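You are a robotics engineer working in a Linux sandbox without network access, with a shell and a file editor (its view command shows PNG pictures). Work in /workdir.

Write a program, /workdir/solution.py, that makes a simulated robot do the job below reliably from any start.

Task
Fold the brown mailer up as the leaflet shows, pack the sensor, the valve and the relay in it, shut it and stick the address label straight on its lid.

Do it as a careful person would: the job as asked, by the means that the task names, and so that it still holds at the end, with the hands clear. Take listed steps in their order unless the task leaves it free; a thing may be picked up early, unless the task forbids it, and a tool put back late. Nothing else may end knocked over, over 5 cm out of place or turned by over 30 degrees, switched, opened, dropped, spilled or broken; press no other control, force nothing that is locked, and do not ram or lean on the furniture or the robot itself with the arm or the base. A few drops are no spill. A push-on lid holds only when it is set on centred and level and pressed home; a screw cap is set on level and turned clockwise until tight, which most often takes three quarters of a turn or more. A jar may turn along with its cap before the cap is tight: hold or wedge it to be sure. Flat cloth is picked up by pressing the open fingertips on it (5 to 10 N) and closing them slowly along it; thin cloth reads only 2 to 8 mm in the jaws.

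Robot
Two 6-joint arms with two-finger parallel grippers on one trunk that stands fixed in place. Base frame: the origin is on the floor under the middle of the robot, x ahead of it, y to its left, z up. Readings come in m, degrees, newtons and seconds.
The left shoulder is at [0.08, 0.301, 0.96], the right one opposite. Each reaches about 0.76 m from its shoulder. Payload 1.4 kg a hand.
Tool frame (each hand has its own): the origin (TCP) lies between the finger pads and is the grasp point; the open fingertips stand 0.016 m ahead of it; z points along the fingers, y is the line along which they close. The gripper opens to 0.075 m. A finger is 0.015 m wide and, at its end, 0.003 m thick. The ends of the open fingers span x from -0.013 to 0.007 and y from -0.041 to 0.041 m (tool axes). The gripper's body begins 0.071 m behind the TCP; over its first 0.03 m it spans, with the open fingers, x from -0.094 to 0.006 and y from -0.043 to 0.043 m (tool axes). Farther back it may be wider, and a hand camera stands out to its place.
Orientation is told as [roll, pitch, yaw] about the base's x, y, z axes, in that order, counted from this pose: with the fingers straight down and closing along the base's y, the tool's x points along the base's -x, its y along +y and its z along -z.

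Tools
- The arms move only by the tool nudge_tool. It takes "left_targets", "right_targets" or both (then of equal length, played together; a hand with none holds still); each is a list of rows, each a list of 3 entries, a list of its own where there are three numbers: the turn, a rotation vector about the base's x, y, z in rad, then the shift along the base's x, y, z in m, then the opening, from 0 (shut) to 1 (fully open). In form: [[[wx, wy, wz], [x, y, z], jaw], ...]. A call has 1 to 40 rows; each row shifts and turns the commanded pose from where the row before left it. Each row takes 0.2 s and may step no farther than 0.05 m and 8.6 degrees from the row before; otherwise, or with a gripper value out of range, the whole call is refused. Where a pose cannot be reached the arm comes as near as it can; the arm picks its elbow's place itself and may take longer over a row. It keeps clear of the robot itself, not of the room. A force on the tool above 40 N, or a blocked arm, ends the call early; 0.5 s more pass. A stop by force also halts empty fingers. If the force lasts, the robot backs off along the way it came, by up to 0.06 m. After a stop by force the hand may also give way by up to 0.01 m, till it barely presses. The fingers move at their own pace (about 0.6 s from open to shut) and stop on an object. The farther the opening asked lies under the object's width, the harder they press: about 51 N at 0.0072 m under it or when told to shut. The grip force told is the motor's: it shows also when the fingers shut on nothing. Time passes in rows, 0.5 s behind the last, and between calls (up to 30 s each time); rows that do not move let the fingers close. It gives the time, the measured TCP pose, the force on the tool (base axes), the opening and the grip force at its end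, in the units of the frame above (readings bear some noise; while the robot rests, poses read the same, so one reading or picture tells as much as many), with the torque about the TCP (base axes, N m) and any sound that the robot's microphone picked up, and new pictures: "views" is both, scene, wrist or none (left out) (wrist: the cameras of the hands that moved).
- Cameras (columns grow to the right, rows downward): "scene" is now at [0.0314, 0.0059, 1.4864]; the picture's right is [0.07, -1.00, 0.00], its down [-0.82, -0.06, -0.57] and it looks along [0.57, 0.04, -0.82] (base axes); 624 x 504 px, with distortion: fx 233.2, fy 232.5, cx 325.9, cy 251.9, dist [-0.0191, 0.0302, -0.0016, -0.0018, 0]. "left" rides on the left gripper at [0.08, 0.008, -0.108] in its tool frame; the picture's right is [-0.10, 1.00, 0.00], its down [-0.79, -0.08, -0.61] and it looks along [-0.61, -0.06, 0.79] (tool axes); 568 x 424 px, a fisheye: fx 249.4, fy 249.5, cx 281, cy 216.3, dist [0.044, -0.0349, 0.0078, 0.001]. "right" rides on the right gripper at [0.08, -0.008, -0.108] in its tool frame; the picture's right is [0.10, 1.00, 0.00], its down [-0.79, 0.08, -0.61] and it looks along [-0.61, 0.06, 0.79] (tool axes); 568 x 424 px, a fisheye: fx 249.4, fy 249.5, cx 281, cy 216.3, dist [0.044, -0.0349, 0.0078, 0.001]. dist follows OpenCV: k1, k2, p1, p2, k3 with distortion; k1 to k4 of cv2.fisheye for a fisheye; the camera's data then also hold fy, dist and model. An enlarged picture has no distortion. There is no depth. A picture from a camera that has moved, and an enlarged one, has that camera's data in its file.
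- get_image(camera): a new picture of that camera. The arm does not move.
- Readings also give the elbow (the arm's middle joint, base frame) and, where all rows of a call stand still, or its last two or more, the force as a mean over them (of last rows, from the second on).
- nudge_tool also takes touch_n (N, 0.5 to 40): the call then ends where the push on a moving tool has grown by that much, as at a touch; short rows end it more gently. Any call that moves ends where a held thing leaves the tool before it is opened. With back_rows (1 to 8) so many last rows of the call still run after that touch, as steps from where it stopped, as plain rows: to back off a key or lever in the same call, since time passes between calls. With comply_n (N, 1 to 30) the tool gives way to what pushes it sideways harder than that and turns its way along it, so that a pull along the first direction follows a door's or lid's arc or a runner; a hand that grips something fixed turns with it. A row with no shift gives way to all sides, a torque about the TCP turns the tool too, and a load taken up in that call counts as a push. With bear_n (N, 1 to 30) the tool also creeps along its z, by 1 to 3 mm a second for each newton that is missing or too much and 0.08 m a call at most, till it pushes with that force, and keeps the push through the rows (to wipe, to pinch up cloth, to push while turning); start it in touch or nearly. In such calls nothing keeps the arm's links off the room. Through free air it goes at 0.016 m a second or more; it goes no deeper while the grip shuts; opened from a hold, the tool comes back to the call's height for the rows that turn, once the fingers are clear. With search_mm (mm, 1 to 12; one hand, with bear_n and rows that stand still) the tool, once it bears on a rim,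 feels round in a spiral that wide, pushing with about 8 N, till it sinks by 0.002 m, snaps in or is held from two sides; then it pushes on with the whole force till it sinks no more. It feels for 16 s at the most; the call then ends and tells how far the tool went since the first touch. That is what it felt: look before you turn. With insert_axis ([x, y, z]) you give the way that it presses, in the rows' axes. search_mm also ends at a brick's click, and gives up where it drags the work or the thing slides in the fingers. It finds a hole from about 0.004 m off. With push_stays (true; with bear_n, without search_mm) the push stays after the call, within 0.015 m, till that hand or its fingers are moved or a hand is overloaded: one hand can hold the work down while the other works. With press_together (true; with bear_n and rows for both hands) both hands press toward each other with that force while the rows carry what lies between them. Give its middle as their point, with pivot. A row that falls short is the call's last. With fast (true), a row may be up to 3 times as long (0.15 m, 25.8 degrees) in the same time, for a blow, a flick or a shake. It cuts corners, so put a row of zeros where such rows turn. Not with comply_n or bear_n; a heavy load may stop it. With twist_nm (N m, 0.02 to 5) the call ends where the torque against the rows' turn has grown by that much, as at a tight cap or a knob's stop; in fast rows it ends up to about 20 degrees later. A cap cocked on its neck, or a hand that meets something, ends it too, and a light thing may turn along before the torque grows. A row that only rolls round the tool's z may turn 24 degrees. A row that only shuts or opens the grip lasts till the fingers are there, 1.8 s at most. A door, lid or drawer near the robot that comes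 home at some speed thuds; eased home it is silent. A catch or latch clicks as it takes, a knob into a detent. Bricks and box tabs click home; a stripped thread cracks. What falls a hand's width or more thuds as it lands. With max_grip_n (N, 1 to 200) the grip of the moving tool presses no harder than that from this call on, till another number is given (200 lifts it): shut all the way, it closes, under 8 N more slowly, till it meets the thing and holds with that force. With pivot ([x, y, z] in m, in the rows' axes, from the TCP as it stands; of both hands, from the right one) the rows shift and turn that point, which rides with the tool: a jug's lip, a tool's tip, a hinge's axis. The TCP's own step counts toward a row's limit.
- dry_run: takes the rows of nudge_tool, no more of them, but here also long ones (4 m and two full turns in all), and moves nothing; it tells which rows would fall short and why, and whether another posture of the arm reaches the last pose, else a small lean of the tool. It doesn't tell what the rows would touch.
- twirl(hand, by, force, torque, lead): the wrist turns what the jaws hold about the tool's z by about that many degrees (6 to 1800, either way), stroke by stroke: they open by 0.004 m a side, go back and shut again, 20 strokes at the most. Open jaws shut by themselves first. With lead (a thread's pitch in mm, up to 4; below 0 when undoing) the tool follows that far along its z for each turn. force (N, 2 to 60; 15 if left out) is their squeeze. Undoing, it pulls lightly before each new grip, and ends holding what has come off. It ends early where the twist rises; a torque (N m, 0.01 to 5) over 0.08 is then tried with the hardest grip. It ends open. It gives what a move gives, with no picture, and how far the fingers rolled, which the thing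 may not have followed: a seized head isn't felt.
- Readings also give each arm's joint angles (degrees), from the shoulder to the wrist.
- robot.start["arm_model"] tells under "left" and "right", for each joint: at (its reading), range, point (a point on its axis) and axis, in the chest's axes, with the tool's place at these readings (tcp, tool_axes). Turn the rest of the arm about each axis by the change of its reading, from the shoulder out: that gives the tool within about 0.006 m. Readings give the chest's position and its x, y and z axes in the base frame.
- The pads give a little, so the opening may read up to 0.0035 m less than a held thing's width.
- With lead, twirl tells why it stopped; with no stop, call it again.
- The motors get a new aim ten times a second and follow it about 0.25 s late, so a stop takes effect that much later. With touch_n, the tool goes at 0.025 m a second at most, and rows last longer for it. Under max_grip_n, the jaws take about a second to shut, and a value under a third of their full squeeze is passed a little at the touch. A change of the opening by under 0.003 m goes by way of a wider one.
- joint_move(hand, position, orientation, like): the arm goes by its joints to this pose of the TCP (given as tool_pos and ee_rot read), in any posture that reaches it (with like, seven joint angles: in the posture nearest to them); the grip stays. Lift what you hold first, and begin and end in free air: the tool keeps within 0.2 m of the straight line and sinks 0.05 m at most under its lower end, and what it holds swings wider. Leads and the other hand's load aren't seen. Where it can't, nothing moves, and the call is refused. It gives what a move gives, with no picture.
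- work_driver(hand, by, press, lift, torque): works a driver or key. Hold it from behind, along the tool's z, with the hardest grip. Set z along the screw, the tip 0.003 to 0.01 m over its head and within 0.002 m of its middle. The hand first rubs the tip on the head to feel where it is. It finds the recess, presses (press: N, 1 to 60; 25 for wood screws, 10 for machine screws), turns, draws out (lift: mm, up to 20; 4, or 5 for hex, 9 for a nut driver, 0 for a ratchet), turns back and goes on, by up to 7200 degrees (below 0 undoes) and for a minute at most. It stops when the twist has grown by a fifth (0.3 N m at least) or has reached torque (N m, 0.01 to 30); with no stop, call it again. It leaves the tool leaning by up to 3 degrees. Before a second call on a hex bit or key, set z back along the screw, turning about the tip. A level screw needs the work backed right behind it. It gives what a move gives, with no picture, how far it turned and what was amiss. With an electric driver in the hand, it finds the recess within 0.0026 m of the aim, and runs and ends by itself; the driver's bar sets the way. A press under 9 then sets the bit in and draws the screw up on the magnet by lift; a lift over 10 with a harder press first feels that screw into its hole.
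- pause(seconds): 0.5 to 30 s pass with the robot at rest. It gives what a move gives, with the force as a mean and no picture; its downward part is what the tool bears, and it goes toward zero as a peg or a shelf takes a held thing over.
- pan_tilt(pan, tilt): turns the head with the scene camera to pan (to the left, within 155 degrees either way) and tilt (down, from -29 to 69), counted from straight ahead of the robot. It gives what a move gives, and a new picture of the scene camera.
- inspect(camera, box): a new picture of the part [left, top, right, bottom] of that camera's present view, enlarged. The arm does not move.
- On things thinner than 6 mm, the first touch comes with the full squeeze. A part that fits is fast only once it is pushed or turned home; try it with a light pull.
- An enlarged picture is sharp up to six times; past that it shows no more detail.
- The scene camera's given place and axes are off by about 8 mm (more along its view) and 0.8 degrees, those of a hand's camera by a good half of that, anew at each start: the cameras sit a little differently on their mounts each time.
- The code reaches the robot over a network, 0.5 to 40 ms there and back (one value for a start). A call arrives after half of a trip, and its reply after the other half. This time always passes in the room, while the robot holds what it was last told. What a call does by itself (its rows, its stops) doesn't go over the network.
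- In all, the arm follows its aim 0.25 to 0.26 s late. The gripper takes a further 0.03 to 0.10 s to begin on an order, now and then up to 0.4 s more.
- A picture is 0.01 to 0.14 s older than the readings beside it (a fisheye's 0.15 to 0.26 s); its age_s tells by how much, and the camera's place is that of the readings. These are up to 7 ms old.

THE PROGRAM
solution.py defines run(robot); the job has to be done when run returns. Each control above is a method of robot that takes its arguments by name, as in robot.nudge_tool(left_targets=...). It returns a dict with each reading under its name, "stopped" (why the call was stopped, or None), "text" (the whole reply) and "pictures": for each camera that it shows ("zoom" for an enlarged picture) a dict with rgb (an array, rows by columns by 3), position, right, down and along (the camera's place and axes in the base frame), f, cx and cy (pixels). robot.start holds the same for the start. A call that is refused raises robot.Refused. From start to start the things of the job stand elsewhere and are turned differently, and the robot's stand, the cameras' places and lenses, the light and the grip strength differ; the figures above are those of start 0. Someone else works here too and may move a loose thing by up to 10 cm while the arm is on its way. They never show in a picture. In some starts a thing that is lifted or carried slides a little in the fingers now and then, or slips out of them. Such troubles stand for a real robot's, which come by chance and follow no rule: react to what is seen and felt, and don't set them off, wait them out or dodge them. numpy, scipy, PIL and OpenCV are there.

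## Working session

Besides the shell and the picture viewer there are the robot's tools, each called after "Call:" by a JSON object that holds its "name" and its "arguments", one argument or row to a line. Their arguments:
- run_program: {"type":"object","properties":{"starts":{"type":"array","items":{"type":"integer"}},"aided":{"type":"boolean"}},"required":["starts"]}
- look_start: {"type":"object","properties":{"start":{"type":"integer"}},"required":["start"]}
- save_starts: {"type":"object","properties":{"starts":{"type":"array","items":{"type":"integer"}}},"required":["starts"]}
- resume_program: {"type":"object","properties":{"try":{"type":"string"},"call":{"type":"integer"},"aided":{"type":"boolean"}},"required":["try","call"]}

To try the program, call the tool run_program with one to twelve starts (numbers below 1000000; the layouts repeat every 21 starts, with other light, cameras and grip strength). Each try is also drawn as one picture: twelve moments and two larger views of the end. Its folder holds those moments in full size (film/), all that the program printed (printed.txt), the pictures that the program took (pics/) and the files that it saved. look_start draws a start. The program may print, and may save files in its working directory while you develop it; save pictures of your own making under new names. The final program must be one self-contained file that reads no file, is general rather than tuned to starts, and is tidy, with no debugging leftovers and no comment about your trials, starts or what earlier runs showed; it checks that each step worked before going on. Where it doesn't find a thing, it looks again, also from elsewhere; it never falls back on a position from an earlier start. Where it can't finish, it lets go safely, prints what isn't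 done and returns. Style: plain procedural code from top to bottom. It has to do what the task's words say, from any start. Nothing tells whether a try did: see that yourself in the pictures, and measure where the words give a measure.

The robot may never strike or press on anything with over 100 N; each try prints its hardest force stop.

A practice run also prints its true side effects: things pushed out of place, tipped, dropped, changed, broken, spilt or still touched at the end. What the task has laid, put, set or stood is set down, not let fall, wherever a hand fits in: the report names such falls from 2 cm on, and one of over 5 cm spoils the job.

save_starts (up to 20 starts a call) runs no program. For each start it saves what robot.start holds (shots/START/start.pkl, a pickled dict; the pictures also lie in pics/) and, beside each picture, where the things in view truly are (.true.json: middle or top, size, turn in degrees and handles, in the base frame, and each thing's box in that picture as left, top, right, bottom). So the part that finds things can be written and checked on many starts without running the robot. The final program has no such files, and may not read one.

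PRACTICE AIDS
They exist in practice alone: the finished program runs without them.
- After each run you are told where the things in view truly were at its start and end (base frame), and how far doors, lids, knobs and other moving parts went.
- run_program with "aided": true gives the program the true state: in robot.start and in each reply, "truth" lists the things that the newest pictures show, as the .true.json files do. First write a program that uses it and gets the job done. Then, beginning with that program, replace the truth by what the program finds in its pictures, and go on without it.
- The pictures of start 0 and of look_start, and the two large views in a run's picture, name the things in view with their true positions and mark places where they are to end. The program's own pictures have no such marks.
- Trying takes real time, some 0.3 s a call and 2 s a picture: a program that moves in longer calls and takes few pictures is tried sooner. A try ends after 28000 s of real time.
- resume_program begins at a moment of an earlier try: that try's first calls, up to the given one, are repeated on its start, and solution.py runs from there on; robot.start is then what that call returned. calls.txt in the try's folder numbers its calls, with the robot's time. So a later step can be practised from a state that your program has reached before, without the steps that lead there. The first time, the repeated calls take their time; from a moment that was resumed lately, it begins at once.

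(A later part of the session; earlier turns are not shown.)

```bash
cd /workdir; ls; wc -l src/*.py dev/*.py | tail -60; cat dev/mk.sh; cat dev/dbg.py
```

```text
__pycache__
dev
pics
runs
scratch
shots
solution.py
src
start0
   114 src/a_base.py
    97 src/b_model.py
   182 src/c_see.py
   178 src/d_move.py
   179 src/e_find.py
   317 src/f_fold.py
   149 src/h_lid.py
     3 dev/L.py
    20 dev/body.py
    15 dev/cal1.py
    23 dev/cal2.py
    32 dev/core0.py
    70 dev/core1.py
    98 dev/core2.py
    47 dev/dbg.py
    15 dev/e1.py
    22 dev/e10.py
    19 dev/e11.py
    53 dev/e12.py
    48 dev/e13.py
    14 dev/e14.py
    23 dev/e15.py
    23 dev/e16.py
    24 dev/e17.py
    16 dev/e18.py
    16 dev/e19.py
    22 dev/e2.py
     8 dev/e20.py
     8 dev/e21.py
     5 dev/e22.py
    17 dev/e23.py
    10 dev/e24.py
     8 dev/e25.py
    20 dev/e3.py
    23 dev/e4.py
    25 dev/e5.py
    19 dev/e6.py
    15 dev/e7.py
    45 dev/e8.py
    16 dev/e9.py
    23 dev/fit1.py
    10 dev/go.py
    17 dev/go2.py
    19 dev/guard.py
    20 dev/handview.py
    17 dev/kin.py
    12 dev/mont.py
     9 dev/o.py
    19 dev/rect.py
    18 dev/replay.py
   186 dev/sur.py
     6 dev/t1.py
     5 dev/t2.py
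    15 dev/t3.py
    14 dev/tops.py
  2428 total
#!/bin/bash
# mk.sh prog.py [run folder, checkpoint]
cd /workdir; cat src/[a-y]_*.py dev/dbg.py $1 > solution.py
if [ -n "$2" ]; then echo "STATE='$(cat runs/$2/ck_$3.txt)'; STATE_N=$(cat runs/$2/ck_$3.n)" >> solution.py; echo call $(cat runs/$2/ck_$3.n); else echo "STATE=None" >> solution.py; fi
python3 -m py_compile solution.py
def overlay(pic,T,folds,up=1):
    im=cv2.resize(pic['rgb'],None,fx=up,fy=up,interpolation=cv2.INTER_CUBIC); im=np.clip(im*(225/np.percentile(im,95)),0,255).astype('u1').copy(); poses=panel_poses(folds)
    for name,(rim,_) in RIMS.items():
        p=project(pic,at(T@poses[name],rim.mean(0))); cv2.polylines(im,[(np.clip((p+.5)*up-.5,-3000,3000)*8).astype('i4')],True,(255,0,255),1,cv2.LINE_AA,3)
    for p in match(pic,T,folds,3)[2]: cv2.circle(im,tuple(((p+.5)*up).astype(int)),1,(0,255,0),-1)
    return im
def sheet(I,cols=3,w=None,out='/workdir/scratch/m.png'):
    w=w or I[0].shape[1]; h=int(w*I[0].shape[0]/I[0].shape[1]); I=[cv2.resize(i,(w,h),interpolation=cv2.INTER_AREA) for i in I]; I+=[I[0]*0]*(-len(I)%cols)
    cv2.imwrite(out,np.vstack([np.hstack(I[i:i+cols]) for i in range(0,len(I),cols)])[...,::-1])
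import pickle,zlib,base64,traceback,time
np.set_printoptions(precision=1,suppress=True,linewidth=200)
D=dict(n=0,k=0,truth={})
_call=call
def call(name,**kw):
    r=_call(name,**kw); D['n']+=1
    if not D.get('sur') and not D.get('replay'):
        with open('log.pkl','ab') as f: pickle.dump((name,{**r,'pictures':{k:{**p,'rgb':cv2.imencode('.png',p['rgb'])[1]} for k,p in (r.get('pictures') or {}).items()}}),f)
    if r.get('truth'): D['truth']={t['name'].replace('brown mailer ',''):t for t in r['truth']}; D['tn']=D['n']
    ex=[l for l in r.get('text','').split('\n') if l and name=='nudge_tool' and not l.startswith(('left_','right_','time','chest','head','left joint','right joint'))]
    if ex: print('  !',D['n'],ex)
    return r
_ov=overlay
def debug(*a,overlay=None):
    print('[%d]'%D['n'],*a,end='')
    if overlay and 'rgb' in overlay[0]:
        cv2.imwrite('o%03d.jpg'%D['n'],_ov(*overlay)[...,::-1])
        pickle.dump(({k:v for k,v in overlay[0].items() if k not in('brown','pale','warm','valid','red')},*overlay[1:]),open('o%03d.pkl'%D['n'],'wb'))
    print(' '+truths() if D.get('tn')==D['n'] else '')
def truths():
    T=D['truth']; o=' '.join('%s=%.0f'%(k.replace('left ','L').replace('right ','R').replace(' wall','').replace(' ',''),v['now']) for k,v in T.items() if abs(v.get('now',0))>0.7)
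    if 'brown mailer' in T: t=T['brown mailer']; o+=' box%s y%.0f t%d'%(at(inv(S['box']),np.array(t['centre'])*1000).round(0),wrap(t['yaw']-heading(S['box'])),t['tilt'])
    return '| '+o
def rep(h,tag=''):
    print('[%d]'%D['n'],tag,h[0],'at',where(h),'miss',miss(h),'rot',S['box'][:3,:3].T@rotvec(tool_pose(h)@inv(S[h]['way']['pose'])),'F',S['box'][:3,:3].T@S['reply'][h+'_contact_force'],'gap %.1f grip %.0f'%(gap(h),S['reply'][h+'_gripper_force']))
def peek(tag='',cam='scene',c=(0,0,30),half=170):
    if D.get('sur'): call('inspect')
    elif cam=='scene': p=enlarged(at(S['box'],c),half)
    else: p=picture(cam)
    debug(tag)
    if not D.get('sur') and not D.get('replay'): cv2.imwrite('o%03d.jpg'%D['n'],np.clip(p['rgb'][...,::-1]*(225/np.percentile(p['rgb'],95)),0,255).astype("u1"))
def checkpoint(name):
    st={k:v for k,v in S.items() if k not in('robot','reply','view')}; st['view']={k:(v if k!='rgb' else np.zeros(v.shape,'u1')) for k,v in S['view'].items() if k not in('brown','pale','warm','valid','red')}
    st['reply']={k:v for k,v in S['reply'].items() if k not in('pictures','truth')}
    open('ck_%s.txt'%name,'w').write(base64.b64encode(zlib.compress(pickle.dumps(st))).decode()); print('CHECKPOINT',name,'call',D['n'],'t',S['reply']['time'])
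    open('ck_%s.n'%name,'w').write(str(D['n']))
def restore(robot):
    S.update(pickle.loads(zlib.decompress(base64.b64decode(STATE)))); S['robot']=robot; D['n']=STATE_N
```

```bash
cd /workdir; cat src/a_base.py src/b_model.py src/d_move.py
```

```text
import re

import numpy as np
import cv2
from scipy.optimize import least_squares
from scipy.spatial.transform import Rotation

# Lengths are in mm, angles in degrees, forces in N. A pose is a 4 x 4 matrix.

TABLE = 740.0
SIDE = {'left': 1, 'right': -1}
S = {}


# ---------------------------------------------------------------- geometry

def sin(a):
    return np.sin(np.radians(a))


def cos(a):
    return np.cos(np.radians(a))


def unit(v):
    v = np.asarray(v, float)
    return v / (np.linalg.norm(v, axis=-1, keepdims=True) + 1e-12)


def shift(*p):
    T = np.eye(4)
    T[:3, 3] = np.ravel(p)
    return T


def turn(axis, angle, about=(0, 0, 0)):
    """The pose that turns by angle round the axis through a point."""
    T = np.eye(4)
    T[:3, :3] = cv2.Rodrigues(unit(axis) * np.radians(angle))[0]
    T[:3, 3] = about - T[:3, :3] @ about
    return T


def twist(v):
    """The pose made of a shift v[:3] and a rotation vector v[3:]."""
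    return shift(v[:3]) @ turn(v[3:], np.linalg.norm(v[3:]))


def rotvec(T):
    return np.degrees(Rotation.from_matrix(T[:3, :3]).as_rotvec())


def inv(T):
    return np.linalg.inv(T)


def at(T, p):
    return np.asarray(p, float) @ T[:3, :3].T + T[:3, 3]


def flat_pose(x, y, yaw, z=TABLE):
    return shift(x, y, z) @ turn(Z, yaw)


def heading(T):
    return np.degrees(np.arctan2(T[1, 0], T[0, 0]))


def wrap(a, period=360):
    return (a + period / 2) % period - period / 2


X, Y, Z = np.eye(3)
DOWN = np.diag([-1.0, 1, -1, 1])


# ---------------------------------------------------------------- the arms' joints

def chain(h, q):
    """A point on each joint's axis, the axes, and the tool's pose."""
    s = SIDE[h]
    base = shift(60, 300 * s, 960) @ turn(Z, -s * q[0])
    upper = base @ shift(20, 0, 0) @ turn(Y, q[1])
    fore = upper @ shift(0, 0, 264) @ turn(Y, q[2] - 90)
    wrist = fore @ shift(245, 0, 60) @ turn(Y, q[3] - 90)
    hand = wrist @ shift(0, 0, -74) @ turn(X, s * (q[4] - 90)) @ turn(Z, s * q[5]) @ DOWN
    points = np.array([T[:3, 3] for T in (base, upper, fore, wrist, hand, hand)])
    axes = np.array([-s * Z, base[:3, 1], base[:3, 1], base[:3, 1], s * wrist[:3, 0], -s * hand[:3, 2]])
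    return points, axes, hand @ shift(44, 0, 166.3)


def forward(h, q):
    return chain(h, q)[2]


def joints_for(h, T):
    s = SIDE[h]
    w = at(T, [-44, 0, -166.3]) - [60, 300 * s, 960]
    yaw = np.degrees(np.arctan2(w[1], w[0]))
    pitch, roll, spin = Rotation.from_matrix((turn(Z, -yaw) @ T @ DOWN)[:3, :3]).as_euler('YXZ', degrees=True)
    v = np.array([np.hypot(w[0], w[1]) - 20 + 74 * sin(pitch), w[2] + 74 * cos(pitch)])
    fore = np.hypot(245, 60)
    bend = np.degrees(np.arccos(np.clip((v @ v - 264 ** 2 - fore ** 2) / (2 * 264 * fore), -1, 1)))
    q2 = np.degrees(np.arctan2(v[0], v[1]) - np.arctan2(fore * sin(bend), 264 + fore * cos(bend)))
    q3 = bend + np.degrees(np.arctan2(60, 245))
    return np.array([-s * yaw, q2, q3, pitch + 180 - q2 - q3, s * roll + 90, s * spin])


def read_pose(h, reply):
    T = shift(1000 * np.array(reply[h + '_tool_pos']))
    T[:3, :3] = Rotation.from_euler('xyz', reply[h + '_ee_rot'], degrees=True).as_matrix()
    return T @ DOWN


# ---------------------------------------------------------------- the mailer
# Its own axes: the origin is under the middle of the floor, x runs along the front wall, y toward the lid.

CARD = 3.0


def mirrored(half):
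    return half + [(-x, y) for x, y in half[::-1]]


def make_panels():
    """For each panel: its parent, a point of its crease, the crease's direction, and its outline in the flat blank."""
    notch = [(11 * cos(a), -124 + 11 * sin(a)) for a in (0, 25, 50, 75)]
    ear = [(90, 62.5), (141, 62.5), (144, 66), (144, 107), (120, 120.5), (90, 120.5)]
    wing = [(82.7, 126), (95, 128), (108, 136), (123, 153), (138, 176), (138, 214.5), (82.7, 233)]
    panels = {
        'floor': (None, (0, 0), X, mirrored([(93, -59), (93, 59)])),
        'front': ('floor', (0, -59), -X, mirrored([(90, -59), (90, -124)] + notch)),
        'back': ('floor', (0, 59), X, mirrored([(90, 59), (90, 124)])),
        'lid': ('back', (0, 124), X, mirrored([(82.7, 124), (82.7, 239)])),
        'tuck': ('lid', (0, 239), X, mirrored([(77.5, 239), (77.5, 281), (72, 294), (60, 299)]))}
    for s, n in ((-1, 'L'), (1, 'R')):
        for name, parent, x, outline in (
                ('front ear', 'front', 90, [(x, -y) for x, y in ear]),
                ('back ear', 'back', 90, ear),
                ('wing', 'lid', 82.7, wing),
                ('outer', 'floor', 93, [(93, -59), (99, -60.5), (158.5, -60.5), (158.5, 60.5), (99, 60.5), (93, 59)]),
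                ('top', 'outer' + n, 158.5, [(158.5, -56.5), (165, -56.5), (165, 56.5), (158.5, 56.5)]),
                ('inner', 'top' + n, 165, [(165, -56.5), (227.7, -53.7), (227.7, -43), (230.5, -43), (230.5, -20),
                                          (227.7, -20), (227.7, 20), (230.5, 20), (230.5, 43), (227.7, 43),
                                          (227.7, 53.7), (165, 56.5)])):
            panels[name + n] = (parent, (s * x, 0), -s * Y, [(s * x, y) for x, y in outline])
    return panels


PANELS = make_panels()


def panel_poses(folds):
    """Where the folds take each panel of the flat blank."""
    poses = {None: np.eye(4)}
    for name, (parent, point, axis, _) in PANELS.items():
        poses[name] = poses[parent] @ turn(axis, folds.get(name, 0), np.array([*point, CARD / 2]))
    return poses


def make_rims():
    """Points along the outline of both faces of each panel, with the outline's direction."""
    rims = {}
    for name, (_, _, _, outline) in PANELS.items():
        corners = np.array(outline, float)
        points, ways = [], []
        for a, b in zip(corners, np.roll(corners, -1, 0)):
            n = int(np.linalg.norm(b - a) / 4) + 1
            points += [a + (b - a) * k / n for k in range(n)]
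            ways += [unit(b - a) * (k > 0) for k in range(n)]
        rims[name] = (np.array([[(*p, z) for p in points] for z in (0, CARD)]), np.array([(*w, 0) for w in ways]))
    return rims


def make_lines():
    """The dark lines on the inner face (creases, cuts and slots): their panel, the folds that spoil them, and points."""
    lines = [('floor', ['front'], (-85, -59), (85, -59)), ('floor', ['back'], (-85, 59), (85, 59)),
             ('back', ['lid'], (-78, 124), (78, 124)), ('lid', ['tuck'], (-73, 239), (73, 239))]
    for s, n in ((-1, 'L'), (1, 'R')):
        lines.append(('lid', ['wing' + n], (82.7 * s, 132), (82.7 * s, 228)))
        for t, wall in ((-1, 'front'), (1, 'back')):
            lines += [('floor', ['outer' + n], (86.7 * s, 22 * t), (86.7 * s, 41 * t)),
                      (wall, [wall + ' ear' + n], (90 * s, 67 * t), (90 * s, 117 * t)),
                      ('floor', [wall, wall + ' ear' + n, 'outer' + n], (100 * s, 61.5 * t), (138 * s, 61.5 * t))]
    return [(panel, spoil, np.linspace((*a, CARD), (*b, CARD), int(np.hypot(*np.subtract(a, b)) / 4)))
            for panel, spoil, a, b in lines]


def make_flat():
    """The flat blank as a picture of panel numbers, 1 mm a pixel, with its origin at (250, 150)."""
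    flat = np.zeros((470, 500), np.float32)
    for i, (_, _, _, outline) in enumerate(PANELS.values()):
        cv2.fillPoly(flat, [np.round(np.add(outline, (250, 150))).astype(np.int32)], i + 1)
    return flat


RIMS, LINES, FLAT = make_rims(), make_lines(), make_flat()


def hidden(points, eye, poses):
    """Which points a panel hides from the eye; all in the mailer's axes."""
    covered = np.zeros(len(points), bool)
    for i, name in enumerate(PANELS):
        T = shift(0, 0, -CARD / 2) @ inv(poses[name])
        p, e = at(T, points), at(T, eye)
        crossing = p + (e - p) * (p[:, 2:] / (p[:, 2:] - e[2] + 1e-9))
        u, v = np.clip(crossing[:, :2] + (250, 150), 0, (499, 469)).round().astype(int).T
        covered |= (p[:, 2] * e[2] < 0) & (abs(p[:, 2]) > 2.5) & (FLAT[v, u] == i + 1)
    return covered


# ---------------------------------------------------------------- moving the arms

LOW = np.array([-148, -88, 15, -88, 2, -118.0])
HIGH = np.array([173, 118, 175, 88, 178, 118.0])
STIFFNESS = np.radians([80, 80, 80, 10, 10, 10]) * 1000  # N mm a degree
FRICTION = np.array([0.35, 1.15, 0.9, 0.85, 0.65, 0.62])  # degrees by which a joint trails its command
TIP = np.array([0, 0, 16.0])
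OPEN = 75.0


class Failed(Exception):
    """A step did not work."""


def call(name, **arguments):
    reply = getattr(S['robot'], name)(**arguments)
    if 'left_tool_pos' in reply:
        S['reply'] = reply
    return reply


def begin(robot):
    S.update(robot=robot, reply=robot.start, box=np.eye(4), folds={}, scene=np.eye(4))
    for h in SIDE:
        T = read_pose(h, robot.start)
        S[h] = dict(command=T, q=joints_for(h, T), lead=np.zeros(6), offsets=np.zeros(6), local=np.zeros(6),
                    trim=np.zeros(6), jaw=OPEN, way=way(T), mount=MOUNT[h])


def read_joints(h):
    return joints_for(h, read_pose(h, S['reply']))


def tool_pose(h):
    """Where the hand truly is."""
    return twist_at(forward(h, read_joints(h) + S[h]['offsets']), S[h]['local'])


def twist_at(T, v):
    """A tool pose shifted by v[:3] and turned by v[3:] about its tip, in base axes."""
    return shift(v[:3]) @ turn(v[3:], np.linalg.norm(v[3:]), at(T, TIP)) @ T


def gap(h):
    return 1000 * S['reply'][h + '_finger_gap']


def way(pose, point=TIP, force=(0, 0, 0), jaw=None, free=False):
    """A pose to pass, with the force that the tool's point is to push with; a free one is reached joint by joint."""
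    return dict(pose=pose, point=np.array(point, float), force=np.array(force, float), jaw=jaw, free=free)


def aim(place, fingers, closing, point=TIP, force=(0, 0, 0), frame=None, **more):
    """The way that puts a point of the tool at a place; everything is given in the mailer's axes or another frame."""
    frame = S['box'] if frame is None else frame
    z = unit(fingers)
    y = unit(closing - z * (z @ closing))
    T = np.eye(4)
    T[:3, :3] = np.column_stack([np.cross(y, z), y, z])
    return way(frame @ shift(place) @ T @ shift(-np.array(point)), point, frame[:3, :3] @ force, **more)


def shifted(w, by=(0, 0, 0), force=None, frame=None, **more):
    """The same way, moved along the mailer's axes or with another force."""
    R = (S['box'] if frame is None else frame)[:3, :3]
    return {**w, 'pose': shift(R @ by) @ w['pose'], 'force': w['force'] if force is None else R @ force,
            'jaw': None, 'free': False, **more}


def margin(h, pose):
    """By how many degrees the joints stay inside their ranges."""
    q = joints_for(h, pose) - S[h]['offsets']
    return min((q - LOW).min(), (HIGH - q).min(), q[2] - 20)


def between(h, a, b, step):
    """The ways of single rows from a to b."""
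    start, end = at(a['pose'], b['point']), at(b['pose'], b['point'])
    spin = rotvec(b['pose'] @ inv(a['pose']))
    qa, qb = joints_for(h, a['pose']), joints_for(h, b['pose'])
    angle = np.linalg.norm(qb - qa) if b['free'] else np.linalg.norm(spin)
    n = int(max(np.linalg.norm(end - start) / step, angle / min(7.5, 0.6 * step),
                np.linalg.norm(b['force'] - a['force']) / 2.5)) + 1
    ways = []
    for t in np.arange(1, n + 1) / n:
        pose = (forward(h, qa + t * (qb - qa)) if b['free'] else
                shift(t * (end - start)) @ turn(spin, t * np.linalg.norm(spin), start) @ a['pose'])
        ways.append({**b, 'pose': pose, 'force': a['force'] + t * (b['force'] - a['force'])})
    return ways


def command_for(h, w):
    """The command that brings the soft, rubbing joints to a way."""
    arm = S[h]
    q = joints_for(h, twist_at(w['pose'], arm['trim'] - arm['local'])) - arm['offsets']
    arm['lead'] = np.clip(arm['lead'] + 8 * (q - arm['q']), -FRICTION, FRICTION)
    arm['q'], arm['way'] = q, w
    points, axes, T = chain(h, q)
    load = np.cross(axes, at(T, w['point']) - points) @ w['force'] / STIFFNESS
    return forward(h, np.clip(q + arm['lead'] + load, LOW + 0.5, HIGH - 0.5))


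def move(step=30, rest=0, options=None, **ways):
    """Takes one or both hands along their ways, by about step mm a row; two hands keep in time way by way."""
    goals = []
    for i in range(max(map(len, ways.values()))):
        paths = {h: between(h, S[h]['way'], w[i], step) if i < len(w) else [S[h]['way']] for h, w in ways.items()}
        n = max(map(len, paths.values()))
        for k in range(n):
            goals.append({})
            for h, path in paths.items():
                w = path[-(-(k + 1) * len(path) // n) - 1]
                S[h]['jaw'] = S[h]['jaw'] if w['jaw'] is None else w['jaw']
                goals[-1][h] = command_for(h, w), S[h]['jaw']
    return play(goals + goals[-1:] * rest, options or {})


def play(goals, options):
    """Sends the hands through commanded poses and openings, and returns all that the robot said."""
    said = ''
    while goals:
        rows, reached = {h: [] for h in goals[0]}, []
        command = {h: S[h]['command'] for h in rows}
        for i, goal in enumerate(goals):
            steps = {h: np.r_[(T - command[h])[:3, 3], rotvec(T @ inv(command[h]))] for h, (T, _) in goal.items()}
            parts = int(max(max(np.linalg.norm(v[:3]) / 49, np.linalg.norm(v[3:]) / 8.5) for v in steps.values())) + 1
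            if len(reached) + parts > 40:
                break
            for _ in range(parts):
                for h, v in steps.items():
                    rows[h].append([list(np.radians(v[3:] / parts)), list(v[:3] / parts / 1000), goal[h][1] / OPEN])
                    command[h] = shift(v[:3] / parts) @ turn(v[3:], np.linalg.norm(v[3:]) / parts, command[h][:3, 3]) @ command[h]
                reached.append((i, dict(command)))
        reply = call('nudge_tool', **{h + '_targets': r for h, r in rows.items()}, **options)
        said += reply['text']
        cut = re.search(r'(?:stopped in|as the arm can:) row (\d+)', reply['text'])
        done, command = reached[int(cut[1]) - 1 if cut else -1]
        for h in rows:
            S[h]['command'] = read_pose(h, reply) if reply['stopped'] else command[h]
        if reply['stopped'] and 'held thing left' not in reply['stopped'] or 'out of reach' in reply['text']:
            raise Failed('a move ended short: ' + (reply['stopped'] or re.search('out of reach.*', reply['text'])[0]))
        goals = goals[done + 1:]
    return said


def miss(h):
    """How far the tool's point is from its way, in the mailer's axes."""
    w = S[h]['way']
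    return S['box'][:3, :3].T @ (at(tool_pose(h), w['point']) - at(w['pose'], w['point']))


def where(h, point=None):
    """The place of a point of the tool in the mailer's axes."""
    return at(inv(S['box']) @ tool_pose(h), S[h]['way']['point'] if point is None else point)


def settle(h, axes=(1, 1, 1), close=0.8, tries=3):
    """Corrects the command till the hand is on its way along the given axes of the mailer."""
    for _ in range(tries):
        off = S['box'][:3, :3] @ (miss(h) * axes)
        tilt = rotvec(tool_pose(h) @ inv(S[h]['way']['pose']))
        if np.linalg.norm(off) < close:
            return
        S[h]['trim'] = np.clip(S[h]['trim'] - 0.7 * np.r_[off, tilt], -25, 25)
        move(**{h: [S[h]['way']]})


def travel(**ways):
    """Takes hands through free air."""
    for h in ways:
        S[h]['trim'] = np.zeros(6)
    move(step=45, **{h: [{**w, 'free': True} for w in path] for h, path in ways.items()})


def parked(h):
    return way(shift(270, 400 * SIDE[h], 960) @ DOWN, jaw=OPEN)
```

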